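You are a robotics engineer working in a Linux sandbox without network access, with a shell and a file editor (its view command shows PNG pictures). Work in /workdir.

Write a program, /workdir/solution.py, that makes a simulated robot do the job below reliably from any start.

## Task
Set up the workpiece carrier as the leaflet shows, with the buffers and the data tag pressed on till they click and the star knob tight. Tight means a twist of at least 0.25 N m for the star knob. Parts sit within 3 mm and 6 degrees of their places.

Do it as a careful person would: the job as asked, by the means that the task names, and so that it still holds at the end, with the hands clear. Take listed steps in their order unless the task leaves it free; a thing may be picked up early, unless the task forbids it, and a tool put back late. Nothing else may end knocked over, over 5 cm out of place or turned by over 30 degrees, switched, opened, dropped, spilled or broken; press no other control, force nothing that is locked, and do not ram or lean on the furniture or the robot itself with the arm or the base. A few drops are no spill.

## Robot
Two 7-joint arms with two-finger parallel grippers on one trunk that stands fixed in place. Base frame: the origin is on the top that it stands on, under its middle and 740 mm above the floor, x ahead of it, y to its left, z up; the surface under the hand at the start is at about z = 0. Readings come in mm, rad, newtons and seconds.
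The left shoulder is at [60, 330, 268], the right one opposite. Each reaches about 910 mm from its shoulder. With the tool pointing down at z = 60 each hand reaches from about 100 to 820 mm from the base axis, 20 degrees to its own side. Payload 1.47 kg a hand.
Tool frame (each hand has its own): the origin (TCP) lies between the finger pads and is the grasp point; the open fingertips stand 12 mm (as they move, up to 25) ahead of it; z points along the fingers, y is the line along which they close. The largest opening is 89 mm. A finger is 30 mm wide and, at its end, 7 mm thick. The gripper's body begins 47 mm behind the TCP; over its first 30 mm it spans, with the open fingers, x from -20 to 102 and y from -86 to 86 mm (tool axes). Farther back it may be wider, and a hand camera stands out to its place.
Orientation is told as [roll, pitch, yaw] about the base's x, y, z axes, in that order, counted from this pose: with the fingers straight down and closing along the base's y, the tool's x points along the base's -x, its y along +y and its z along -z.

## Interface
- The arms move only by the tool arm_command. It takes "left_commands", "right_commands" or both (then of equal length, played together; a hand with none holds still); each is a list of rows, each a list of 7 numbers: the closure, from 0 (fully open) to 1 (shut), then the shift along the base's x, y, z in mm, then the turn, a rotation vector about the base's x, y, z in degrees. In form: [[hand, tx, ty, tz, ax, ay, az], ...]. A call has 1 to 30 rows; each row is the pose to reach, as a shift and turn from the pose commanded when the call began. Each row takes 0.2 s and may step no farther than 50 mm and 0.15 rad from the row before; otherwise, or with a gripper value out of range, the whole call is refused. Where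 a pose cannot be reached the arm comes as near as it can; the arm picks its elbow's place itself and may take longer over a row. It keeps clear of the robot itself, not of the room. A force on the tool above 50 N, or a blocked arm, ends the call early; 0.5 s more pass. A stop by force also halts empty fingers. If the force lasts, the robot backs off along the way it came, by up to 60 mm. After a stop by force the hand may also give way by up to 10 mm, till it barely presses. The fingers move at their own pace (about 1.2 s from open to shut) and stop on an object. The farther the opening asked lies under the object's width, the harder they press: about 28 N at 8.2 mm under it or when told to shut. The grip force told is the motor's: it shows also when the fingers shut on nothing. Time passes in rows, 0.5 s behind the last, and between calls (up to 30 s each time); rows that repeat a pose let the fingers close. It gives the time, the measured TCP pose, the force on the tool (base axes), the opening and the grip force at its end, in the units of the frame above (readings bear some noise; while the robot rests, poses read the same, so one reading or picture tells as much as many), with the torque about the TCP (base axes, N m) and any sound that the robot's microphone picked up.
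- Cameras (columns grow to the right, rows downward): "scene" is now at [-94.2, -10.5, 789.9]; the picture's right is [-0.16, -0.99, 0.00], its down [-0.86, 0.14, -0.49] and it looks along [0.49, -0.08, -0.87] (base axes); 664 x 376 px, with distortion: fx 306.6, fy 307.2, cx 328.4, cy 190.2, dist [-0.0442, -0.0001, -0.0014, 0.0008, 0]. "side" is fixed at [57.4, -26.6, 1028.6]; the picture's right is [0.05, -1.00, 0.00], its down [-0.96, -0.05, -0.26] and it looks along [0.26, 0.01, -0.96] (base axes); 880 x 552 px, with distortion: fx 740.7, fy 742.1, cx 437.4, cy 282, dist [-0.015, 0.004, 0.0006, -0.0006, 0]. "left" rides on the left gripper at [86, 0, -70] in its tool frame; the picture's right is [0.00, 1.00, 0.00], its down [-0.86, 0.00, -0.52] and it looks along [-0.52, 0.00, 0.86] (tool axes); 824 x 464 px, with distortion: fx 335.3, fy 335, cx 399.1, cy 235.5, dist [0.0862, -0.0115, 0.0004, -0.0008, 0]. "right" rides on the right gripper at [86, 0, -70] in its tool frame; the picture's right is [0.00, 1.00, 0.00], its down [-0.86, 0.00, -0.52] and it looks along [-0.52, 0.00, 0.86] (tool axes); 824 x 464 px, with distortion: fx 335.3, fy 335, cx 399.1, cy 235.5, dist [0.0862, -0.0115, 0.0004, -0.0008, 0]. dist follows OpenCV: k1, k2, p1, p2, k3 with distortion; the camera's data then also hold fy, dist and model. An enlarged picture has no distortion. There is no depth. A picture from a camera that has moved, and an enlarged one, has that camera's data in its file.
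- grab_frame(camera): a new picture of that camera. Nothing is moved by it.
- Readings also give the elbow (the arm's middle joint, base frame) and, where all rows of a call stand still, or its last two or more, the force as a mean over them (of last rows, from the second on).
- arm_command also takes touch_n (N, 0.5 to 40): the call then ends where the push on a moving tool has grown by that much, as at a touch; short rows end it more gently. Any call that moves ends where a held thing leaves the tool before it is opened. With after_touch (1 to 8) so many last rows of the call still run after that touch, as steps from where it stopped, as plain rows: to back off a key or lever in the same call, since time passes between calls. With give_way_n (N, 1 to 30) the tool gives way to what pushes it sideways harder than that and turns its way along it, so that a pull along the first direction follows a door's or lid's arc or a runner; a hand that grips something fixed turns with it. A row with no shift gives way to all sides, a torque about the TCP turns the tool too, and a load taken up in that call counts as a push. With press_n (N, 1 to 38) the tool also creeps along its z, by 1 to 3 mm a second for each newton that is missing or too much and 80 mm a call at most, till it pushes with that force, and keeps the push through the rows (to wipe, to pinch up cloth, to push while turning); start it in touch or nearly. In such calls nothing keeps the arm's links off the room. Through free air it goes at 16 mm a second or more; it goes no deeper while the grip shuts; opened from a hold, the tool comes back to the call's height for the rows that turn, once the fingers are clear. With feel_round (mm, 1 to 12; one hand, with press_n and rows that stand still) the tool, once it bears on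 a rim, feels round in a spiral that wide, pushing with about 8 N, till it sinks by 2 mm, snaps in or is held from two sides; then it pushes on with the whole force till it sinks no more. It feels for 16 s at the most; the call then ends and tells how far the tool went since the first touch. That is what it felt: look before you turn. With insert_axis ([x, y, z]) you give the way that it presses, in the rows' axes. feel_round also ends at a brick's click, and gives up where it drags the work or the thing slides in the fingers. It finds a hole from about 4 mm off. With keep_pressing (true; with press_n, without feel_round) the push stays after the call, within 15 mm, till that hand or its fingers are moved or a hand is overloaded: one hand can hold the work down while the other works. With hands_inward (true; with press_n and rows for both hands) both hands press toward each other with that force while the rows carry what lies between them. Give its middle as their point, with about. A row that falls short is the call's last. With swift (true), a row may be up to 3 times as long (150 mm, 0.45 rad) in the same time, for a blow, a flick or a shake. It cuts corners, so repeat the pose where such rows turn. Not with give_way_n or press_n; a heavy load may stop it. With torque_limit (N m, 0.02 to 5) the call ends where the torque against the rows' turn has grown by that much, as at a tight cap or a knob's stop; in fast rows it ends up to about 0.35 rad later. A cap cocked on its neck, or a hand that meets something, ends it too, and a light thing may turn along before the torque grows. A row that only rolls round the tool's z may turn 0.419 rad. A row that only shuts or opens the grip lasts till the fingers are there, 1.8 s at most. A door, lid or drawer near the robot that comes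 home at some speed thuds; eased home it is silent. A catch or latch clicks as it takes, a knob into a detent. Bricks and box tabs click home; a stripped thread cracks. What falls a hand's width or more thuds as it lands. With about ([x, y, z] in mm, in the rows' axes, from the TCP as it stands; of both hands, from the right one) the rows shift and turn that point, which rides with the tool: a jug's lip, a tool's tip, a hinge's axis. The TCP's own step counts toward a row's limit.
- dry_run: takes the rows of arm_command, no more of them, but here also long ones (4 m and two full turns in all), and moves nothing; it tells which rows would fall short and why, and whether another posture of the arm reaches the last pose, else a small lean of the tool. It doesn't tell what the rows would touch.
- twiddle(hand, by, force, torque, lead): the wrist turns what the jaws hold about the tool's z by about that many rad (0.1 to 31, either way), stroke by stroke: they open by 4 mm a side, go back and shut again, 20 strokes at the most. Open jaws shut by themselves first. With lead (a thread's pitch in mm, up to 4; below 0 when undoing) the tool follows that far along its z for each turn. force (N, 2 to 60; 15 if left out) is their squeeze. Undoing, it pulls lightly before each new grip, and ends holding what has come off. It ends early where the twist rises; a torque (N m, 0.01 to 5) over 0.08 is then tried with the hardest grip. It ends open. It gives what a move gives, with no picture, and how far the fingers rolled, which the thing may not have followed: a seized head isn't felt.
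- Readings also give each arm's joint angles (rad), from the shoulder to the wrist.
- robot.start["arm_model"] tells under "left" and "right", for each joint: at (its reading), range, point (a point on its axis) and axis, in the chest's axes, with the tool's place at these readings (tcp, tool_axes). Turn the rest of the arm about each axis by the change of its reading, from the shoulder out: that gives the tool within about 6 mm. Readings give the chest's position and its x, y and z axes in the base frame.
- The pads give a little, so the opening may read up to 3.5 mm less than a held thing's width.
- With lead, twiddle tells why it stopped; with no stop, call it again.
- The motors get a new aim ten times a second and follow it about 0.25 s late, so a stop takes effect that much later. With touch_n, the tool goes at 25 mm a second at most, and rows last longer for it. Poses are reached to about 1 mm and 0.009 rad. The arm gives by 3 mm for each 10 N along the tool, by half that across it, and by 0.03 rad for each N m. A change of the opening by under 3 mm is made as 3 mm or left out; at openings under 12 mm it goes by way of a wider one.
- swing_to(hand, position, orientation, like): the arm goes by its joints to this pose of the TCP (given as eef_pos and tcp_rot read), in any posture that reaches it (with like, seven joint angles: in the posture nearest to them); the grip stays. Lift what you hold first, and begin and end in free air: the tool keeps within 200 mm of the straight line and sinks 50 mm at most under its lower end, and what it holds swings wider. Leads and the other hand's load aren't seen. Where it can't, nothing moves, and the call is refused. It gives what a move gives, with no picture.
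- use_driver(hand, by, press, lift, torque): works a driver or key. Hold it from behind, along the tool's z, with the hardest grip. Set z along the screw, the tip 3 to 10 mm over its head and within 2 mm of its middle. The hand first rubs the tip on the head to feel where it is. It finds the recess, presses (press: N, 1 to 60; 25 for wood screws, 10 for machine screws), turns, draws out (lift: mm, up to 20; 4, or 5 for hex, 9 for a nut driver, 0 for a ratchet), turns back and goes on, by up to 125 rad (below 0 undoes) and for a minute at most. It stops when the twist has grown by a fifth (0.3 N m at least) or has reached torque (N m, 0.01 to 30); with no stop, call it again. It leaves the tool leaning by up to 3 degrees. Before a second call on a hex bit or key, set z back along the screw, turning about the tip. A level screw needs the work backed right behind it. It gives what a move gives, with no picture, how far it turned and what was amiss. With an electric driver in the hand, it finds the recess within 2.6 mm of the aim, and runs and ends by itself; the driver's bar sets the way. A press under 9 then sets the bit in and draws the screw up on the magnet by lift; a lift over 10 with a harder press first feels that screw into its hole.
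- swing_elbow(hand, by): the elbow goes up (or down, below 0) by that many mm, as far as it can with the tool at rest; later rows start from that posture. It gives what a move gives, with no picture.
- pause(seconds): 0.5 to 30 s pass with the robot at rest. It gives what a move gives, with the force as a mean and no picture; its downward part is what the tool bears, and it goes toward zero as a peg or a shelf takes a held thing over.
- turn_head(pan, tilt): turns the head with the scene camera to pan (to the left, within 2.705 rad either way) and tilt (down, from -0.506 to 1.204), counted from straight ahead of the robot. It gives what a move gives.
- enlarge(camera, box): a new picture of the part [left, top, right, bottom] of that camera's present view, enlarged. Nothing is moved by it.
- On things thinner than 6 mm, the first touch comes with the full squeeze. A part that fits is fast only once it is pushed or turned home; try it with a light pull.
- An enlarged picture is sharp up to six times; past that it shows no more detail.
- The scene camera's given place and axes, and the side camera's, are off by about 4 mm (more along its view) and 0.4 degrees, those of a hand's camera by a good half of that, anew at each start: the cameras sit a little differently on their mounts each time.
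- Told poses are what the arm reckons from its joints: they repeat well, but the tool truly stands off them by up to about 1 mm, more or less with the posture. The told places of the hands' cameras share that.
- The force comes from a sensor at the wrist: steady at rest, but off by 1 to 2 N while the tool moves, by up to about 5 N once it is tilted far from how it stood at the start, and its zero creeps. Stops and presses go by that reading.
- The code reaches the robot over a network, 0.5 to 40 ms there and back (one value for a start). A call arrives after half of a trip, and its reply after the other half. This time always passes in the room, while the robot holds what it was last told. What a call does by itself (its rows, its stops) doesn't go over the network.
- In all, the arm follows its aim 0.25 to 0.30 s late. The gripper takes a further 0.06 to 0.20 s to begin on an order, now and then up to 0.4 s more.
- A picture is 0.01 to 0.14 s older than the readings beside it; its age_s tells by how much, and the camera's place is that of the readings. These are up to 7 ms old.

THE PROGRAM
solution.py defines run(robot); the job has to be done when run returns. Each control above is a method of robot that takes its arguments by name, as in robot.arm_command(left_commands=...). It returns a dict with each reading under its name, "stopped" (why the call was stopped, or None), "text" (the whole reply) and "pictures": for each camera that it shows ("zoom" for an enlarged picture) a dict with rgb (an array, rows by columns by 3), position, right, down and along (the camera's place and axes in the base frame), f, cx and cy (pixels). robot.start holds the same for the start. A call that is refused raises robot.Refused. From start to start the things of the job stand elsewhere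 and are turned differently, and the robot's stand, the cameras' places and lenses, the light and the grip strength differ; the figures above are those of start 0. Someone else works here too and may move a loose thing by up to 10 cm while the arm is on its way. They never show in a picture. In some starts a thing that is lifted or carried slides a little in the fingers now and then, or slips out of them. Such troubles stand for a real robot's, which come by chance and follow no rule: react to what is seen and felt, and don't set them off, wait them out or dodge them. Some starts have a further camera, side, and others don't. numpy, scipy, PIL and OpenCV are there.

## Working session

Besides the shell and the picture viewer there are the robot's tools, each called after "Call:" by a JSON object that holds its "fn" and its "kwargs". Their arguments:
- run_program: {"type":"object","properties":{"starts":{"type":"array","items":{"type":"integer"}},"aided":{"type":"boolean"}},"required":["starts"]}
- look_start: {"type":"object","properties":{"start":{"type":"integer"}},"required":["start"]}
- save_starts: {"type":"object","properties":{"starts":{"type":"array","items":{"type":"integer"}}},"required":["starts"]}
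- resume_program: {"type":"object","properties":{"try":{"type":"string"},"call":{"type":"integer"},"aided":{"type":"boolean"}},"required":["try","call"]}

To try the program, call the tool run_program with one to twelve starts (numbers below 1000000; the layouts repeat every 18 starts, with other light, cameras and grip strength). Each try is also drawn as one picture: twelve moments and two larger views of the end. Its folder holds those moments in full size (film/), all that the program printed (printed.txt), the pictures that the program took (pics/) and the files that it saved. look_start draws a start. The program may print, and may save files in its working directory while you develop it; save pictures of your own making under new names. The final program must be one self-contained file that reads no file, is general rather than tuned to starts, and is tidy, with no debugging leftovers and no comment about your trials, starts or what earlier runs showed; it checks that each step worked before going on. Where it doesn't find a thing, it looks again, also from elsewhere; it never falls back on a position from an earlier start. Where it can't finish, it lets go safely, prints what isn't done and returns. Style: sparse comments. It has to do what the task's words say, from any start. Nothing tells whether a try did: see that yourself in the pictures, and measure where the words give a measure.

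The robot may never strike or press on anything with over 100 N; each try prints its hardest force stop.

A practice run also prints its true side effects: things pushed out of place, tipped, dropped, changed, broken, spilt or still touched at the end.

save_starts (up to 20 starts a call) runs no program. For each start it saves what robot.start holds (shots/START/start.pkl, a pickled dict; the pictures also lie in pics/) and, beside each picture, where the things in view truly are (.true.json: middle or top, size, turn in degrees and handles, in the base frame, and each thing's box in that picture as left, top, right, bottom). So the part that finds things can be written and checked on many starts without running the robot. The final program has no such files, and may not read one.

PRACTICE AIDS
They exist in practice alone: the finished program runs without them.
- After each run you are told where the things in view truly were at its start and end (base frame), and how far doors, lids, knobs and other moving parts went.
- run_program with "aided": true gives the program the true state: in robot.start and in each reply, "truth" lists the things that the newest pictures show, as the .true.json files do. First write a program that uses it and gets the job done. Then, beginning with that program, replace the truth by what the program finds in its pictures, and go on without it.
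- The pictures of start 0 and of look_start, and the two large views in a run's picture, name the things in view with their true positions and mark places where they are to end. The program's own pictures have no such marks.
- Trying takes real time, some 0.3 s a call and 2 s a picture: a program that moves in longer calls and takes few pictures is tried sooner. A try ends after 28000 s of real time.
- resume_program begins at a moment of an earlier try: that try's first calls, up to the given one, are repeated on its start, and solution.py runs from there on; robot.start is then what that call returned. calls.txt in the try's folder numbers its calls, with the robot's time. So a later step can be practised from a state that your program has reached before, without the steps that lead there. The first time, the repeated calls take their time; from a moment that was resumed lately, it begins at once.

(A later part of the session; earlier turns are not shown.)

View /workdir/v/a.png

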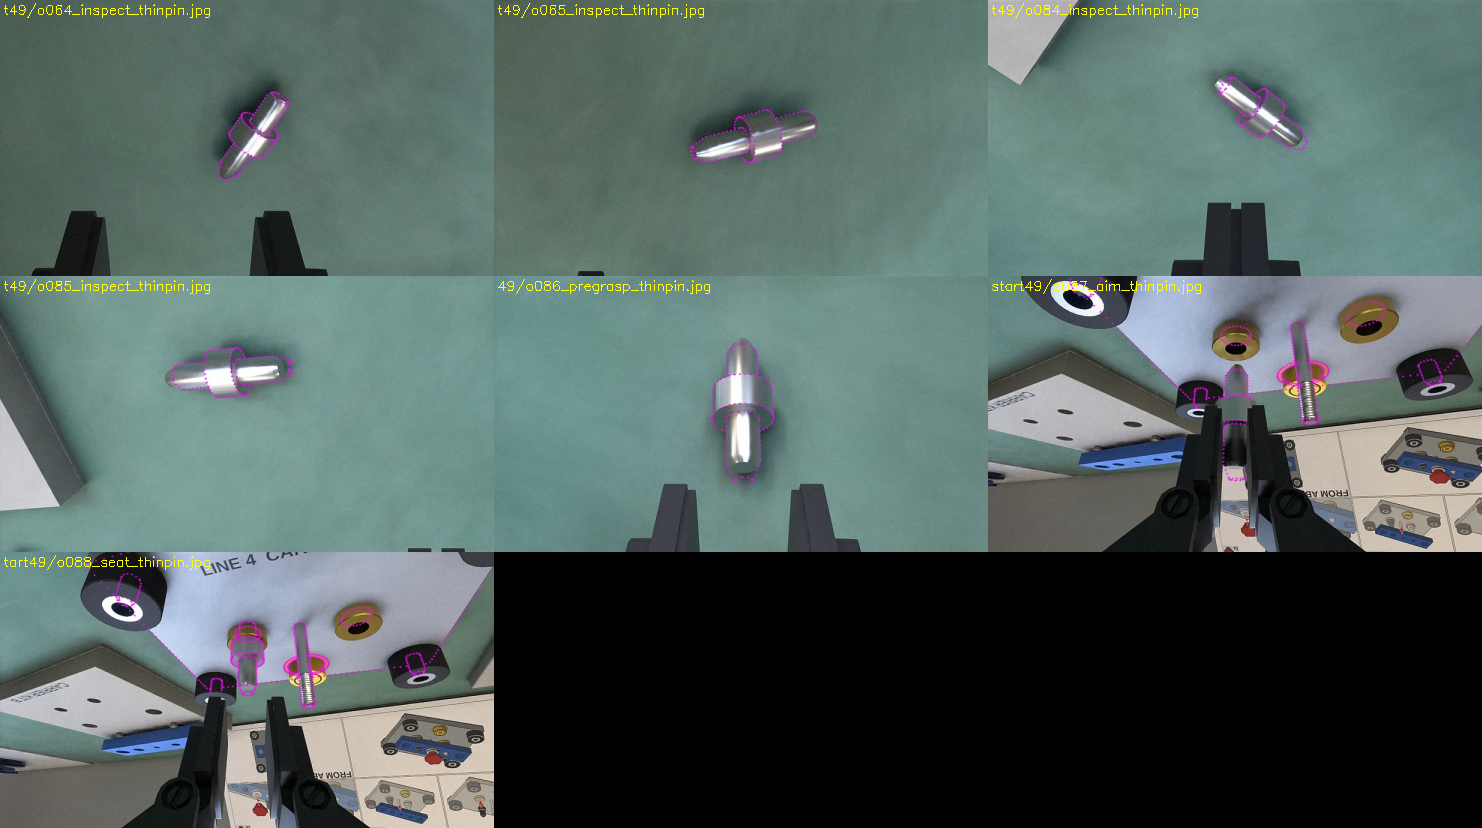

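```bash
cd /workdir && ls && wc -l src/*.py
```

```text
build.sh
calall.py
colstat.py
dev.py
ed.py
env.sh
fitdims.py
fitknob.py
fitparts.py
lg.sh
lib.py
mont.py
pics
runs
shots
show.py
solution.py
src
start0
t1.py
t10.py
t11.py
t12.py
t13.py
t14.py
t15.py
t2.py
t3.py
t4.py
t5.py
t6.py
t7.py
t8.py
t9.py
tr.sh
v
   126 src/a_geometry.py
   114 src/b_things.py
   278 src/c_motion.py
   348 src/d_vision.py
   267 src/e_finding.py
    60 src/exp1.py
    58 src/exp2.py
    34 src/exp3.py
    40 src/exphead.py
   233 src/f_planning.py
   181 src/g_cell.py
   319 src/h_job.py
    29 src/kin0.py
    77 src/x_collect.py
    43 src/x_log.py
  2207 total
```

```bash
cd /workdir && cat src/a_*.py src/b_*.py src/c_*.py
```

```text
"""Sets up the workpiece carrier: buffers, tag, bushes, pins, nest plate, washer, star knob.

Lengths are in mm. A pose is a 4 x 4 matrix. A thing's frame has its origin in the middle of
its foot and its z along the way that is up once it is fitted.
"""
import functools
import heapq
import itertools
import math
import re
import warnings
from typing import NamedTuple

import cv2
import numpy as np
from scipy import ndimage
from scipy.spatial.transform import Rotation


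# ---------------------------------------------------------------- geometry

IDENTITY = np.eye(3)
UP = IDENTITY[2]
DOWN = np.diag([-1.0, 1.0, -1.0])


def unit(v):
    v = np.asarray(v, float)
    return v / (norm(v)[..., None] + 1e-12)


def norm(v):
    return np.sqrt(np.einsum('...i,...i', v, v))


def wrap(angle):
    return (angle + np.pi) % (2 * np.pi) - np.pi


def angle_between(a, b):
    return np.degrees(np.arccos(np.clip(unit(a) @ unit(b), -1, 1)))


def rot(v):
    x, y, z = map(float, v)
    angle = math.sqrt(x * x + y * y + z * z) + 1e-12
    K = np.array([[0, -z, y], [z, 0, -x], [-y, x, 0]]) / angle
    return IDENTITY + math.sin(angle) * K + (1 - math.cos(angle)) * K @ K


def rotvec(R):
    return Rotation.from_matrix(R).as_rotvec()


def turn_z(degrees):
    return rot([0, 0, np.radians(degrees)])


def turn_y(degrees):
    return rot([0, np.radians(degrees), 0])


def turn_onto(a, b):
    """The shortest rotation that takes direction a to direction b."""
    axis = np.cross(unit(a), unit(b))
    if norm(axis) < 1e-9:
        axis = np.cross(a, [0.6, 0.64, 0.48])
    return rot(unit(axis) * np.radians(angle_between(a, b)))


def pose(p=(0, 0, 0), R=IDENTITY):
    T = np.eye(4)
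    T[:3, :3], T[:3, 3] = R, p
    return T


def inverse(T):
    return pose(-T[:3, :3].T @ T[:3, 3], T[:3, :3].T)


def apply(T, points):
    return np.asarray(points, float) @ T[:3, :3].T + T[:3, 3]


def shifted(T, by):
    return pose(T[:3, 3] + by, T[:3, :3])


def heading(T):
    return np.degrees(np.arctan2(T[1, 0], T[0, 0]))


def tool(yaw, lean=0.0):
    """Fingers down, the wrist leaning toward the bearing yaw, the camera on the upper side."""
    return turn_z(yaw) @ turn_y(lean) @ DOWN


def circle(count):
    t = (np.arange(count) + 0.5) * 2 * np.pi / count
    return np.c_[np.cos(t), np.sin(t), np.zeros(count)]


def box(centre, size):
    return pose(centre), np.array(size, float) / 2, False


def cylinder(x, y, radius, low, high):
    return pose([x, y, (low + high) / 2]), np.array([radius, radius, (high - low) / 2]), True


def distance(points, solid):
    """Signed distance from points to a box or a cylinder."""
    T, half, is_round = solid
    q = np.abs((points - T[:3, 3]) @ T[:3, :3])
    a, b, c = q[..., 0] - half[0], q[..., 1] - half[1], q[..., 2] - half[2]
    if is_round:
        a, b = np.hypot(q[..., 0], q[..., 1]) - half[0], -1e3
    outside = np.maximum(a, 0) ** 2 + np.maximum(b, 0) ** 2 + np.maximum(c, 0) ** 2
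    return np.sqrt(outside) + np.minimum(np.maximum(np.maximum(a, b), c), 0)


def box_surface(low, high, spacing):
    axes = [np.linspace(a, b, int(np.ceil((b - a) / spacing)) + 1) for a, b in zip(low, high)]
    grid = np.stack(np.meshgrid(*axes), -1).reshape(-1, 3)
    return grid[(np.isclose(grid, low) | np.isclose(grid, high)).any(1)]


# ---------------------------------------------------------------- the kit

# Outlines of the round things as (radius, height), from the foot up.
PROFILES = {
    'buffer': [(18.5, 0), (19, 0.5), (19, 19.5), (18.5, 20)],
    'tag': [(14.4, 0), (14.9, 0.5), (14.9, 12.3), (14.2, 13)],
    'bush': [(7.6, 0), (8.85, 1.7), (8.85, 14), (13.3, 14), (13.8, 14.5), (13.8, 22.5), (13.3, 23)],
    'thin pin': [(4.7, 0), (5.85, 1.6), (5.85, 18), (10.9, 18), (10.9, 30), (5.9, 30), (5.9, 47), (3.1, 53.5)],
    'thick pin': [(4.7, 0), (5.85, 1.6), (5.85, 18), (10.9, 18), (10.9, 30), (7.85, 30), (7.85, 47), (5, 53.5)],
    'washer': [(15.3, 0), (15.7, 0.4), (15.7, 7.6), (15.3, 8)],
    'knob': [(9.2, 0), (9.2, 16), (20, 16), (20, 25), (17.3, 27), (5, 28)],
    'corner stud': [(5, 0), (5, 12), (3.45, 15)],
    'tag peg': [(3, 0), (3, 6), (1.4, 9)],
    'screw': [(3.85, 0), (3.85, 55), (2.8, 57)],
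    'peg': [(3.65, 0), (3.65, 5), (3, 6)],
}
PROFILES['plain knob'] = PROFILES['knob']
# Radii of the circles that show on the under side and on the top.
FACE_CIRCLES = {
    'buffer': ([6, 9.5], [5.2, 9.5]), 'tag': ([4.7], [3.2, 10, 11.4]), 'bush': ([6.1], [6.1]),
    'washer': ([4.3], [4.3]), 'knob': ([5.2], []),
}
STAR_LOBE = 0.085
RESTING_TILTS = {'buffer': (0, 90, 180), 'tag': (0, 90, 180), 'bush': (0, 69, 90, 180), 'thin pin': (0, 90),
                 'thick pin': (0, 90), 'washer': (0, 180), 'knob': (0, 58, 90, 180)}
SHANK = {'bush': 14, 'thin pin': 18, 'thick pin': 18}
KIT = {'buffer': 4, 'tag': 1, 'bush': 2, 'thin pin': 1, 'thick pin': 1, 'nest': 1, 'washer': 1, 'knob': 1}
PLATE_TOP = 20.0
STUDS = [(84, 64), (-84, 64), (-84, -64), (84, -64)]
TAG_PEG = (0, -57)
BUSH_HOLES = [(-36, 0), (36, 0)]

# Flat things: size, circles on the top as (x, y, radius), and what stands on the top.
PLATES = {
    'carrier': ((200, 160, PLATE_TOP), [(*at, 9.15) for at in BUSH_HOLES] + [(*TAG_PEG, 15.4), (*TAG_PEG, 18.5)],
                [('corner stud', at) for at in STUDS] + [('tag peg', TAG_PEG), ('screw', (0, 0))]),
    'board A': ((190, 220, 12), [],
                [('peg', (x, y)) for x in (-45, 45) for y in (0, 65)] + [('peg', (x, -60)) for x in (-60, 0, 60)]),
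    'board B': ((200, 220, 24), [(-60, -5, 9.5), (60, -5, 9.5), (-30, -62, 6.5), (30, -62, 6.5)], []),
    'nest': ((180, 48, 16), [(-71, 0, 10), (-36, 0, 6.0), (0, 0, 4.3), (36, 0, 7.9), (71, 0, 10)], []),
}
LABELS = {'carrier': box((0, 56, PLATE_TOP), (100, 6, 0)), 'board A': box((0, -101, 12), (84, 6, 0)),
          'board B': box((0, -101, 24), (84, 6, 0))}
LEAFLET = pose((0, 48, 132.5), rot([np.radians(-20), 0, 0])), np.array([210, 1, 141.0]), False


def profile_solids(kind, x=0, y=0, z=0):
    profile = PROFILES[kind]
    return [cylinder(x, y, max(r0, r1) * (1 + STAR_LOBE * (kind == 'knob' and r1 > 12)), z + z0, z + z1)
            for (r0, z0), (r1, z1) in zip(profile, profile[1:]) if z1 > z0]


@functools.lru_cache(None)
def own_solids(kind):
    if kind == 'leaflet':
        return [LEAFLET, (pose((0, 192, 0), turn_z(180)) @ LEAFLET[0], *LEAFLET[1:])]
    if kind in PROFILES:
        return profile_solids(kind)
    size, _, posts = PLATES[kind]
    solids = [box((0, 0, size[2] / 2), size)]
    solids += [cylinder(*at, PROFILES[post][0][0], 0, size[2] + height(post)) for post, at in posts]
    if kind == 'board B':
        solids += [box((x, 65, 15), (8, 64, 30)) for x in (-50, 50)]
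    return solids


def height(kind):
    if kind == 'leaflet':
        return 265
    return PROFILES[kind][-1][1] if kind in PROFILES else PLATES[kind][0][2]


ROBOT_SOLIDS = [cylinder(0, 0, 62, 0, 130), cylinder(-20, 0, 40, 0, 800)] + [
    cylinder(60, y, *shape) for y in (-330, 330) for shape in ((64, 0, 12), (50, 0, 190), (75, 190, 330))]


class Thing:
    def __init__(self, kind, T, score=0.0):
        self.kind, self.T, self.score = kind, T, score
        self.seat = None
        self.set_down = False
        self.squeeze = 1.0

    @property
    def axis(self):
        return self.T[:3, 2]

    @property
    def centre(self):
        return apply(self.T, [0, 0, height(self.kind) / 2])

    @property
    def tilt(self):
        return angle_between(self.axis, UP)

    def solids(self):
        return [(self.T @ T, half, is_round) for T, half, is_round in own_solids(self.kind)]



def solids_of(things):
    return [solid for thing in things for solid in thing.solids()]


def ground_level(points, things):
    """The height of the plate or table under the points."""
    level = np.zeros(points.shape[:-1])
    for thing in things:
        if thing.kind in PLATES:
            length, width, top = PLATES[thing.kind][0]
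            over = (np.abs(apply(inverse(thing.T), points)[..., :2]) < [length / 2, width / 2]).all(-1)
            level = np.maximum(level, over * (thing.T[2, 3] + top))
    return level

# ---------------------------------------------------------------- arms

OPEN = 88.9
CAMERA = pose([86, 0, -70], turn_y(-31.1) @ turn_z(90))


class Trouble(Exception):
    """A step did not work; the job may still go on after a fresh look."""


def fingertip(gap):
    """How far the fingertips stand ahead of the TCP."""
    return np.sqrt(55 ** 2 - (35.5 - (OPEN - gap) / 2) ** 2) - 29.7


@functools.lru_cache(None)
def gripper_pieces(gap):
    """Points on the pieces of the gripper in the tool frame, and the extra room that each piece needs."""
    tip, inner = fingertip(gap), gap / 2
    pieces = []
    for out, back, front, width, spacing, margin in ((7.5, 20, 0, 15.5, 4, 0), (11, 38, 20, 16, 6, 0.5),
                                                     (22, 52, 38, 16, 8, 1.5), (42, 100, 52, 16, 12, 3)):
        piece = box_surface((-width, inner, tip - back), (width, inner + out, tip - front), spacing)
        pieces.append((np.vstack([piece, piece * [1, -1, 1]]), margin))
    return pieces + [(box_surface((-38, -52, -150), (38, 52, -75), 15), 5),
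                     (box_surface((66, -16, -115), (103, 16, -48), 10), 4),
                     (box_surface((-48, -48, -290), (48, 48, -150), 24), 10)]


@functools.lru_cache(None)
def part_cloud(kind):
    if kind == 'nest':
        return box_surface((-90, -24, 0), (90, 24, 16), 8)
    return np.vstack([circle(24) * r + UP * z for r, z in PROFILES[kind]])


class Room:
    """The free space above the table and between some solids."""

    def __init__(self, solids):
        self.solids = solids
        centres = np.reshape([T[:3, 3] for T, _, _ in solids], (-1, 3))
        extents = np.reshape([np.abs(T[:3, :3]) @ half for T, half, _ in solids], (-1, 3))
        self.low, self.high = centres - extents, centres + extents

    def around(self, points, most=25):
        """The least distance from a cloud of points, or from each of several, to anything."""
        least = np.minimum(points[..., 2].min(-1), most)
        flat = points.reshape(-1, 3)
        apart = np.maximum(self.low - flat.max(0), flat.min(0) - self.high).max(1)
        for k in np.nonzero(apart < least.max())[0]:
            least = np.minimum(least, distance(points, self.solids[k]).min(-1))
        return least

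    def clearance(self, T, gap, most=25):
        """The least distance from the gripper to anything."""
        for points, margin in gripper_pieces(round(gap)):
            most = self.around(apply(T, points), most + margin) - margin
            if most < 0:
                break
        return most


def swing_and_spin(R):
    swing = turn_onto(-UP, R[:, 2])
    return rotvec(swing), np.radians(heading(swing.T @ R @ DOWN))


class Chain:
    """Kinematics of one arm."""

    def __init__(self, model, chest):
        self.zero, self.range = np.array(model['at']), np.array(model['range'])
        self.points, self.axes = np.array(model['point']) + chest, unit(model['axis'])
        self.solved = {}
        self.tool = pose(np.array(model['tcp']) + chest,
                         Rotation.from_matrix(np.array(model['tool_axes']).T).as_matrix())

    def forward(self, q):
        R, t, points, axes = np.eye(3), np.zeros(3), [], []
        for point, axis, angle in zip(self.points, self.axes, q - self.zero):
            points.append(R @ point + t)
            axes.append(R @ axis)
            R = R @ rot(axis * angle)
            t = points[-1] - R @ point
        return pose(t, R) @ self.tool, np.array(points), np.array(axes)

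    def bearing(self, T):
        wrist = T[:3, 3] - 200 * T[:3, 2] - self.points[0]
        return np.arctan2(wrist[1], wrist[0])

    def solve(self, T):
        """Joint angles that reach T, or a pose close to it, with the elbow up; None if there are none."""
        key = np.round(T[:3] / [0.04, 0.04, 0.04, 20]).astype(int).tobytes()
        if key not in self.solved:
            self.solved[key] = self.search(T)
        return self.solved[key]

    def search(self, T):
        sense, bearing = self.axes[0, 2], self.bearing(T)
        roll = wrap(swing_and_spin(T[:3, :3])[1] - np.pi - bearing)
        q = np.array([sense * bearing, -0.1, 0, 2.4, 0, 0.9, -sense * roll])
        weight = np.array([1, 1, 0.3, 1, 1, 1, 1])
        for _ in range(20):
            now, points, axes = self.forward(q)
            error = np.r_[(T[:3, 3] - now[:3, 3]) / 300, rotvec(T[:3, :3] @ now[:3, :3].T)]
            if np.abs(error).max() < 5e-3:
                q[6] = wrap(q[6])
                inside = (q > self.range[:, 0] + 0.03) & (q < self.range[:, 1] - 0.03)
                return q if inside[:6].all() else None
            J = np.vstack([np.cross(axes, now[:3, 3] - points).T / 300, axes.T]) * weight
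            step = weight * (J.T @ np.linalg.solve(J @ J.T + 1e-3 * np.eye(6), error))
            q += step * min(1, 0.4 / np.abs(step).max())
        return None


class Hand:
    def __init__(self, cell, name):
        self.cell, self.name = cell, name
        self.side = 1 if name == 'left' else -1
        start = cell.robot.start
        self.chain = Chain(start['arm_model'][name], np.array(start['chest position']))
        self.opening = OPEN
        self.held = None
        self.grip = None
        self.origin = None
        self.mount = np.eye(4)
        self.mat = None

    def reading(self, what):
        return np.array(self.cell.reply[f'{self.name}_{what}'], float)

    @property
    def T(self):
        R = Rotation.from_euler('xyz', self.reading('tcp_rot')).as_matrix()
        return pose(self.reading('eef_pos'), R @ DOWN)

    @property
    def gap(self):
        return float(self.reading('finger_gap'))

    def holds(self):
        return self.gap > self.opening + 3

    def rows(self, poses):
        now, rows, last = self.T, [], np.zeros(3)
        for T in poses:
            v = rotvec(T[:3, :3] @ now[:3, :3].T)
            last = min((v, v - 2 * np.pi * unit(v)), key=lambda option: norm(option - last))
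            rows.append([1 - self.opening / OPEN, *map(float, T[:3, 3] - now[:3, 3]), *map(float, np.degrees(last))])
        return rows

    def command(self, rows, **options):
        reply = self.cell.call('arm_command', **{self.name + '_commands': rows}, **options)
        return reply['stopped']

    def line(self, start, end, spin=None, step=40.0):
        """Poses along a straight line; spin is the turn about the tool's axis, the short way if None."""
        (swing0, spin0), (swing1, spin1) = swing_and_spin(start[:3, :3]), swing_and_spin(end[:3, :3])
        spin = wrap(spin1 - spin0) if spin is None else spin
        shift = end[:3, 3] - start[:3, 3]
        count = int(max(norm(shift) / step, (norm(swing1 - swing0) + abs(spin)) / 0.135)) + 1
        return [pose(start[:3, 3] + t * shift,
                     rot(swing0 + t * (swing1 - swing0)) @ rot(UP * (spin0 + t * spin)) @ DOWN)
                for t in np.arange(1, count + 1) / count]

    def follow(self, poses):
        """Tells whether the tool has arrived."""
        for first in range(0, len(poses), 21):
            stopped = self.command(self.rows(poses[first:first + 21]))
            if stopped:
                raise Trouble(f'{self.name} hand {stopped}')
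        return norm(self.T[:3, 3] - poses[-1][:3, 3]) < 4 and norm(rotvec(self.T[:3, :3].T @ poses[-1][:3, :3])) < 0.04

    def move(self, T):
        if not self.follow(self.line(self.T, T)):
            raise Trouble(f'the {self.name} hand fell short')

    def shift(self, by, step=25.0, **options):
        """Moves by that much, whatever the tool bears; tells why the move was stopped."""
        count = int(norm(by) / step) + 1
        return self.command([[1 - self.opening / OPEN, *map(float, by * (k + 1) / count), 0, 0, 0] for k in range(count)], **options)

    def set_opening(self, opening):
        self.opening = float(np.clip(opening, 0, OPEN))
        self.shift(np.zeros(3))

    def in_reach(self, poses):
        picked = poses[::-1][::int(np.ceil(len(poses) / 30))][::-1]
        try:
            return 'fall short' not in self.cell.ask('dry_run', **{self.name + '_commands': self.rows(picked)})['text']
        except Trouble:
            return False

    def strain(self, T):
        """How awkward the arm's posture at T is; infinite where T is out of reach."""
        q = self.chain.solve(T)
        if q is None:
            return np.inf
        if Room(self.cell.backdrop()).around(self.chain.forward(q)[1][3:6], 70) < 60:
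            return np.inf
        return max(abs(q[6]) - 2.6, 0) * 6 + max(q[3] - 2.8, 0) * 10 + max(0.9 - q[3], 0) * 3 + max(0.45 - q[5], 0) * 10

    def effort(self, T):
        strain = self.strain(T)
        if np.isinf(strain):
            return strain
        roll = abs(self.chain.solve(T)[6] - self.reading('joint angles')[6])
        return strain + 0.2 * roll + norm(T[:3, 3] - self.T[:3, 3]) / 500

    def spin_to(self, T):
        """The turn about the tool's axis that leads to T without passing the last joint's stop."""
        q = self.chain.solve(T)
        spins = []
        for where, joint in ((self.T, self.reading('joint angles')[6]), (T, 0 if q is None else q[6])):
            guess = np.pi + self.chain.bearing(where) + self.side * joint
            spins.append(guess + wrap(swing_and_spin(where[:3, :3])[1] - guess))
        return spins[1] - spins[0]

    def clearance(self, T, room):
        least = room.clearance(T, max(self.gap, self.opening), 14)
        return room.around(apply(T @ self.grip, part_cloud(self.held.kind)), least) if self.held else least

    def is_free(self, start, end, spin, room, needed):
        return all(self.clearance(T, room) >= needed(T) for T in self.line(start, end, spin, step=15))

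    def ways(self, goal):
        """Paths to the goal that keep clear of things: out to some level, across and in. The most direct first."""
        start, room = self.T, Room(self.cell.solids())
        ends = [(T[:3, 3], self.clearance(T, room) - 2) for T in (start, goal)]
        spins = [self.spin_to(goal)]
        if abs(spins[0]) > np.pi + 0.5:
            spins.append(wrap(spins[0]))

        def needed(T):
            return min(12, *[clear + norm(T[:3, 3] - at) / 4 for at, clear in ends])

        def exits(T, level):
            inward = ([320, 120 * self.side, 0] - T[:3, 3]) * [1, 1, 0]
            overs = (shifted(T, aside + UP * max(level - T[2, 3], 0)) for aside in (0, inward / 2, inward, *circle(8) * 80))
            return list(itertools.islice((over for over in overs if self.is_free(T, over, None, room, needed)), 3))

        if norm(goal[:2, 3] - start[:2, 3]) < 70 and self.is_free(start, goal, spins[0], room, lambda T: min(12, ends[0][1], ends[1][1])):
            yield self.line(start, goal, spins[0])
        for level in (105, 140, 200, 320):
            options = itertools.product(exits(start, level), exits(goal, level), spins)
            for out, over, spin in itertools.islice((leg for leg in options if self.is_free(*leg, room, needed)), 3):
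                legs = (start, out, None), (out, over, spin), (over, goal, None)
                yield [T for leg in legs if leg[2] is not None or not np.allclose(*leg[:2]) for T in self.line(*leg)]

    def route(self, goal, then=()):
        """A free path to the goal from which the poses in then can be reached too, or None."""
        onward = [T for a, b in zip([goal, *then], then) for T in self.line(a, b)]
        return next((path for path in itertools.islice(self.ways(goal), 7) if self.in_reach(path + onward)), None)

    def go(self, goal, then=()):
        for _ in range(2):
            path = self.route(goal, then)
            if not path or self.follow(path):
                return bool(path)
        return False

    def swing(self, T):
        """Goes by the joints to a pose high above the table, into the elbow-up posture."""
        if self.T[2, 3] < 320:
            self.move(shifted(self.T, UP * (340 - self.T[2, 3])))
        with warnings.catch_warnings():
            warnings.simplefilter('ignore')
            angles = Rotation.from_matrix(T[:3, :3] @ DOWN).as_euler('xyz')
        self.cell.call('swing_to', hand=self.name, position=T[:3, 3].tolist(), orientation=angles.tolist(),
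                       like=self.chain.solve(T).tolist())

    def park(self):
        goal = pose([300, 470 * self.side, 340], tool(180 + 30 * self.side))
        if norm(self.T[:3, 3] - goal[:3, 3]) > 10 and not self.go(goal):
            self.swing(goal)
```

```bash
cd /workdir && cat src/d_*.py
```

```text
# ---------------------------------------------------------------- outlines and pictures

def outline(kind, eye, step):
    """Points, tangents and weights of the edges that a thing shows to an eye in its own frame."""
    grain = 2.0 ** np.round(np.log2(norm(eye) / 60))
    return stored_outline(kind, tuple(np.round(eye / grain) * grain + 0.01), step)


@functools.lru_cache(3000)
def stored_outline(kind, eye, step):
    return (round_outline if kind in PROFILES else flat_outline)(kind, np.array(eye), step)


def ring(kind, radius, z, angles):
    if kind == 'knob' and radius > 12:
        radius = radius * (1 + STAR_LOBE * np.cos(6 * angles))
    return np.stack([radius * np.cos(angles), radius * np.sin(angles), np.full(len(angles), z)], 1)


def round_outline(kind, eye, step):
    profile = PROFILES[kind]
    count = 72
    angles = np.arange(count) * 2 * np.pi / count
    rings = [ring(kind, r, z, angles) for r, z in profile]
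    tangents = [unit(np.roll(P, -1, 0) - np.roll(P, 1, 0)) for P in rings]
    normals = [-UP] + [unit(np.cross(t0 + t1, b - a))
                       for a, b, t0, t1 in zip(rings, rings[1:], tangents, tangents[1:])] + [UP]
    pieces = []
    for i, P in enumerate(rings):
        below, above = (((eye - P) * n).sum(1) > 0 for n in normals[i:i + 2])
        crease = np.mean((normals[i] * normals[i + 1]).sum(-1)) < 0.6
        weight = np.where(below != above, 1.0, 0.5 * crease * below)
        weight[np.arange(count) % max(1, round(count * step / (2 * np.pi * profile[i][0]))) > 0] = 0
        pieces.append((P, tangents[i], weight))
    for i, (a, b) in enumerate(zip(rings, rings[1:])):
        if profile[i + 1][1] - profile[i][1] < 1.5:
            continue
        facing = ((eye - a) * normals[i + 1]).sum(1)
        for j in np.nonzero(facing * np.roll(facing, -1) < 0)[0]:
            k = (j + 1) % count
            share = facing[j] / (facing[j] - facing[k])
            pieces.append(line_piece(a[j] + share * (a[k] - a[j]), b[j] + share * (b[k] - b[j]), step))
    for outward, radii, z in zip((-1, 1), FACE_CIRCLES.get(kind, ()), (0, height(kind))):
        if unit(eye - UP * z)[2] * outward > 0.2:
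            pieces += [circle_piece((0, 0, z), r, step) for r in radii]
    points, tangents, weights = join(pieces)
    probes = points[:, None] + unit(eye - points)[:, None] * (0.6 * 1.35 ** np.arange(16))[:, None]
    radii, levels = np.array(profile, float).T
    limit = np.interp(probes[..., 2], levels + 1e-6 * np.arange(len(levels)), radii, left=0, right=0)
    if kind == 'knob':
        limit *= 1 + STAR_LOBE * (limit > 12) * np.cos(6 * np.arctan2(probes[..., 1], probes[..., 0]))
    seen = (np.hypot(probes[..., 0], probes[..., 1]) > limit - 0.15).all(1)
    return points[seen], tangents[seen], weights[seen]


def circle_piece(centre, radius, step):
    rim = circle(max(8, int(2 * np.pi * radius / step)))
    return rim * radius + centre, np.cross(UP, rim), 1.0


def line_piece(a, b, step, weight=1.0):
    a, b = np.array(a, float), np.array(b, float)
    count = int(norm(b - a) / step) + 1
    return a + (b - a) * ((np.arange(count) + 0.5) / count)[:, None], unit(b - a), weight


def join(pieces):
    points = np.vstack([p[0] for p in pieces])
    tangents = np.vstack([np.broadcast_to(p[1], p[0].shape) for p in pieces])
    weights = np.concatenate([np.broadcast_to(p[2], len(p[0])) for p in pieces])
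    return points[weights > 0], tangents[weights > 0], weights[weights > 0]


def flat_outline(kind, eye, step):
    if kind == 'leaflet':
        corners = [(-210, 96, 265), (-210, 0, 0.5), (210, 0, 0.5), (210, 96, 265)]
        return join([line_piece(a, b, 4 * step) for a, b in zip(corners, corners[1:])])
    (length, width, top), circles, posts = PLATES[kind]
    corners = np.array([(1, 1, 0), (-1, 1, 0), (-1, -1, 0), (1, -1, 0)]) * [length / 2, width / 2, 0]
    pieces = [circle_piece((x, y, top), r, step) for x, y, r in circles]
    for a, b in zip(corners, np.roll(corners, -1, 0)):
        facing = unit(eye - a) @ unit(a + b)
        pieces.append(line_piece(a + UP * top, b + UP * top, 2.5 * step, 0.5 if facing > 0 else 1.0))
        if kind == 'nest' and facing > 0.1:
            pieces.append(line_piece(a, b, 2.5 * step))
    for post, at in posts:
        points, tangents, weights = outline(post, np.round((eye - [*at, top]) / 10) * 10, step)
        pieces.append((points + [*at, top], tangents, weights))
    points, tangents, weights = join(pieces)
    seen = ~hidden(points, eye, own_solids(kind)[1:], -1.5)
    return points[seen], tangents[seen], weights[seen]


def hidden(points, eye, solids, grow):
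    """Which points lie behind one of the solids."""
    result, directions = np.zeros(len(points), bool), unit(points - eye)
    for T, half, is_round in solids:
        half, toward = np.maximum(half + grow, 0.1), T[:3, 3] - eye
        tangent = toward @ toward - half @ half
        close = np.nonzero(directions @ toward > (np.sqrt(tangent) if tangent > 0 else -np.inf))[0]
        if len(close) == 0:
            continue
        start, ray = -toward @ T[:3, :3], (points[close] - eye) @ T[:3, :3] + 1e-9
        near, far = ((-np.sign(ray) * half - start) / ray).max(1), ((np.sign(ray) * half - start) / ray).min(1)
        if is_round:
            a, b = (ray[:, :2] ** 2).sum(1), ray[:, :2] @ start[:2]
            root = np.sqrt(np.maximum(b * b - a * (start[:2] @ start[:2] - half[0] ** 2), 0))
            near, far = np.maximum(near, (-b - root) / a), np.minimum(far, (-b + root) / a)
        result[close] |= (near < far) & (near < 1) & (far > 0)
    return result


def finger_solids(T, gap):
    solids = []
    for side, (out, back, front) in itertools.product((-1, 1), ((8, 20, 0), (11, 38, 20), (22, 52, 38), (42, 100, 52))):
        centre = (0, side * (gap + out) / 2, fingertip(gap) - (back + front) / 2)
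        solids.append((T @ pose(centre), np.array([32, out, back - front]) / 2, False))
    return solids


def sample(image, pixels):
    grid = np.asarray(pixels, np.float32)
    values = cv2.remap(image, grid.reshape(len(grid), -1, 2), None, cv2.INTER_LINEAR, borderMode=cv2.BORDER_REPLICATE)
    return values.reshape(grid.shape[:-1] + image.shape[2:])


def ramp(x, zero, one):
    return np.clip((x - zero) / (one - zero), 0, 1)


def mat_colour(view):
    colours = view.smooth(1.6)[::4, ::4].reshape(-1, 3)
    r, g, b = np.log(colours + 8).T
    green = np.where(g > np.maximum(r, b), g - (r + b) / 2, -1)
    return np.median(colours[green > np.percentile(green, 70)], 0)


def tints(rgb, mat):
    """How well each pixel fits each colour, judged against the colour of the mat."""
    r, g, b = np.moveaxis(np.log(rgb / mat + 0.08), -1, 0)
    warm, light, reddish = (r + g) / 2 - b, (r + g + b) / 3, ramp(r - g, 0.6, 0.9)
    yellow, blue = ramp(warm, 0.25, 0.5) * (1 - reddish), ramp(-warm, 0.25, 0.45)
    plain = (1 - reddish) * (1 - yellow) * (1 - blue)
    grey = plain * ramp((r + b) / 2 - g, 0.06, 0.13)
    black = np.maximum(ramp(light, -0.5, -1.0) * (1 - reddish) * (1 - yellow), grey * ramp(light, 0.15, -0.3))
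    glare = ramp(rgb.min(-1), 170, 210) * ramp(rgb[..., 0], 225, 245)
    return {'red': reddish * ramp(g - b, 0.6, 0.4), 'yellow': np.maximum(yellow, 0.55 * glare), 'blue': blue, 'plain': np.maximum(plain, glare),
            'black': black, 'covered': 1 - plain + grey, 'white': grey * ramp(light, 0, 0.3)}


def edge_layers(rgb, count=8):
    """The strength of the edges in a picture, a layer for each direction."""
    shades = np.log(rgb + 30)
    shades = 1.4 * shades - 0.82 * shades.mean(2, keepdims=True)
    gx, gy = (cv2.Sobel(shades, cv2.CV_32F, *order) / 4 for order in ((1, 0), (0, 1)))
    a, b = (gx * gx - gy * gy).sum(2), 2 * (gx * gy).sum(2)
    size, direction = np.sqrt(np.hypot(a, b)), np.arctan2(b, a) / 2
    pixels, across = np.indices(size.shape)[::-1].transpose(1, 2, 0), np.dstack([np.cos(direction), np.sin(direction)])
    ridge = size >= np.maximum(sample(size, pixels + across), sample(size, pixels - across))
    strength = ridge * size ** 2 / (size ** 2 + 0.09 ** 2)
    return np.array([strength * ramp(np.cos(2 * (direction - k * np.pi / count)), 0.5, 0.85) for k in range(count)], np.float32)


class View:
    """An enlarged picture of a hand's camera."""

    def __init__(self, picture, hand, T, gap):
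        self.hand, self.tool, self.fingers = hand, T, finger_solids(T, gap)
        axes = np.array([picture['right'], picture['down'], picture['along']]).T
        self.told = pose(picture['position'], Rotation.from_matrix(axes).as_matrix())
        self.f, self.middle = picture['f'], np.array([picture['cx'], picture['cy']])
        self.rgb = picture['rgb']
        self.size = np.array(self.rgb.shape[1::-1])
        self.slack = np.eye(4)
        self.blurred = {}

    def smooth(self, sigma):
        if sigma not in self.blurred:
            self.blurred[sigma] = cv2.GaussianBlur(self.rgb.astype(np.float32), (0, 0), sigma)
        return self.blurred[sigma]

    def edges(self):
        return edge_layers(self.smooth(0.8)).max(0)

    def tints(self):
        return tints(self.smooth(1.6), self.hand.mat)

    @property
    def T(self):
        return self.told @ self.hand.mount @ self.slack

    @property
    def eye(self):
        return self.T[:3, 3]

    def project(self, points):
        local = apply(inverse(self.T), points)
        return local[..., :2] / np.maximum(local[..., 2:], 1) * self.f + self.middle

    def ground(self, pixels):
        """Where the rays through the pixels meet the table."""
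        rays = np.c_[(pixels - self.middle) / self.f, np.ones(len(pixels))] @ self.T[:3, :3].T
        return self.eye + rays * self.eye[2] / np.maximum(-rays[:, 2:], 0.05)

    def scale(self, point):
        """Pixels for each mm."""
        return self.f / max(apply(inverse(self.T), point)[2], 1)

    def sees(self, points, solids=()):
        pixels = self.project(points)
        seen = ((pixels > 3) & (pixels < self.size - 4)).all(1)
        if seen.any():
            seen[seen] = ~hidden(points[seen], self.eye, self.fingers, 0.7) & ~hidden(points[seen], self.eye, solids, -0.5)
        return seen


def spacing(view, thing):
    return max(1.5, round(5 / view.scale(thing.centre)) / 2)


def measure(view, thing, reach, solids=()):
    """Looks for the picture's edges within reach (mm) of the thing's outline.

    Gives the outline's points, the directions in which a move of them shows, how far off the
    edges lie along these, the points' weights and the edges' strengths.
    """
    eye = apply(inverse(thing.T), view.eye)
    scale = view.scale(thing.centre)
    points, tangents, weights = outline(thing.kind, eye, spacing(view, thing))
    points, tangents = apply(thing.T, points * [1, thing.squeeze, 1]), tangents @ thing.T[:3, :3].T
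    seen = view.sees(points, solids) & (norm(np.cross(tangents, unit(points - view.eye))) > 0.25)
    points, tangents, weights = points[seen], tangents[seen], weights[seen]
    if len(points) < 6:
        return None
    pixels = view.project(points)
    along = unit(view.project(points + 0.1 * tangents) - pixels)
    across = along[:, ::-1] * [1, -1]
    normals = unit(np.cross(tangents, points - view.eye))
    gain = ((view.project(points + 0.1 * normals) - pixels) * across).sum(1) / 0.1
    pitch = 2.0 ** np.clip(np.round(np.log2(reach * scale / 7)), 0, 2)
    half = max(2, int(np.ceil(reach * scale / pitch)))
    offsets = np.arange(-half - 2, half + 3) * pitch
    grid = pixels[:, None] + across[:, None] * offsets[:, None]
    image = view.smooth(0.8 * pitch)
    colours = sum(sample(image, grid + along[:, None] * k * pitch) for k in (-1.5, 0, 1.5)) / 3
    change = (colours[:, 2:] - colours[:, :-2]) / (colours.mean((1, 2)) + 30)[:, None, None]
    grey = change.mean(2, keepdims=True)
    slope = np.sqrt(grey[..., 0] ** 2 + 2 * ((change - grey) ** 2).sum(2))
    before, at, after = slope[:, :-2], slope[:, 1:-1], slope[:, 2:]
    strength = np.where((at >= before) & (at > after), at ** 2 / (at ** 2 + 0.06 ** 2), 0)
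    place = offsets[2:-2] + pitch * np.clip(0.5 * (before - after) / np.minimum(before - 2 * at + after, -1e-6), -0.5, 0.5)
    best = np.argmax((strength + 0.3 * np.minimum(at, 1) * (strength > 0)) * np.exp(-0.5 * (place / (0.8 * half * pitch)) ** 2), 1)
    rows = np.arange(len(points))
    return points, normals, place[rows, best] / gain, weights, strength[rows, best]


def twist_rows(points, normals, T):
    """How a small shift and turn in the axes of T moves the points along their normals."""
    local, direction = apply(inverse(T), points), normals @ T[:3, :3]
    return np.c_[direction, np.cross(local, direction)]


def nudged(T, twist):
    return T @ pose(twist[:3], rot(twist[3:]))


def solve_robustly(A, offsets, weights, tolerance, stiffness, pull=0):
    x = np.zeros(A.shape[1])
    for width in (3, 2, 1.5, 1, 1):
        w = weights / (1 + ((offsets - A @ x) / (width * tolerance)) ** 2) ** 2
        x = np.linalg.solve(A.T @ (A * w[:, None]) + np.diag(stiffness), A.T @ (w * offsets) + stiffness * pull)
    return x


FREE = (10, 10, 10, 0.3, 0.3, 0.3)
FLAT = (10, 10, 1e-4, 1e-6, 1e-6, 0.3)
UPRIGHT = (10, 10, 10, 1e-6, 1e-6, 0.3)


def refine(thing, views, reaches, freedom=FREE, solids=(), riders=()):
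    """Fits the thing's pose to the edges, its own and those of the riders that have their seats on it.

    freedom tells how far it may be off, along and about its own axes.
    """
    middle = pose(UP * height(thing.kind) / 2 * (thing.kind in PROFILES))
    stiffness, moved = 1 / np.array(freedom) ** 2, np.zeros(6)
    for reach in reaches:
        rows, group = [], [thing] + [Thing(rider.kind, thing.T @ rider.seat) for rider in riders]
        for view, member in itertools.product(views, group):
            found = measure(view, member, reach, [*solids, *solids_of(other for other in group if other is not member)])
            if found:
                points, normals, offsets, weights, strengths = found
                tolerance = max(0.3 * reach, 0.6 / view.scale(thing.centre))
                rows.append(np.c_[twist_rows(points, normals, thing.T @ middle) / tolerance,
                                  offsets / tolerance, weights * strengths * (1 if member is thing else 0.4)])
        if not rows:
            break
        rows = np.vstack(rows)
        twist = solve_robustly(rows[:, :6], rows[:, 6], rows[:, 7], 1, stiffness, -moved)
        thing.T = nudged(thing.T @ middle, twist) @ inverse(middle)
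        moved += twist
    return thing


def edge_support(thing, views, solids=()):
    """The share of the outline that the pictures bear out, and the outline's visible length."""
    hits = total = 0.0
    for view in views:
        tolerance = max(0.5, 0.9 / view.scale(thing.centre))
        found = measure(view, thing, 2 * tolerance, solids)
        if found:
            offsets, weights, strengths = found[2:]
            weights = weights * spacing(view, thing)
            hits += (weights * strengths * np.exp(-0.5 * (offsets / tolerance) ** 2)).sum()
            total += weights.sum()
    return hits / (total + 10), total


def calibrate(views, plates, reaches):
    """Fits the flat things and the mounts of the cameras together; each view may be a little off."""
    hands = list({view.hand: 0 for view in views})
    spread = np.concatenate([FLAT] * len(plates) + [(2, 2, 2, 0.005, 0.005, 0.005)] * len(hands)
                            + [(0.4, 0.4, 0.4, 0.001, 0.001, 0.001)] * len(views))
    for reach in reaches:
        blocks = []
        for (i, plate), (k, view) in itertools.product(enumerate(plates), enumerate(views)):
            found = measure(view, plate, reach)
            if found:
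                points, normals, offsets, weights, strengths = found
                block = np.zeros((len(points), len(spread) // 6, 6))
                block[:, i] = twist_rows(points, normals, plate.T)
                block[:, len(plates) + hands.index(view.hand)] = block[:, k - len(views)] = -twist_rows(points, normals, view.T)
                tolerance = max(0.3 * reach, 0.6 / view.scale(plate.centre))
                blocks.append(np.c_[block.reshape(len(points), -1) / tolerance, offsets / tolerance, 0.2 * weights * strengths])
        rows = np.vstack(blocks)
        so_far = [np.r_[T[:3, 3], rotvec(T[:3, :3])] for T in [h.mount for h in hands] + [v.slack for v in views]]
        twists = iter(solve_robustly(rows[:, :-2], rows[:, -2], rows[:, -1], 1, 1 / spread ** 2,
                                     -np.r_[np.zeros(6 * len(plates)), np.ravel(so_far)]).reshape(-1, 6))
        for plate in plates:
            plate.T = nudged(plate.T, next(twists))
        for hand in hands:
            hand.mount = nudged(hand.mount, next(twists))
        for view in views:
            view.slack = nudged(view.slack, next(twists))
```

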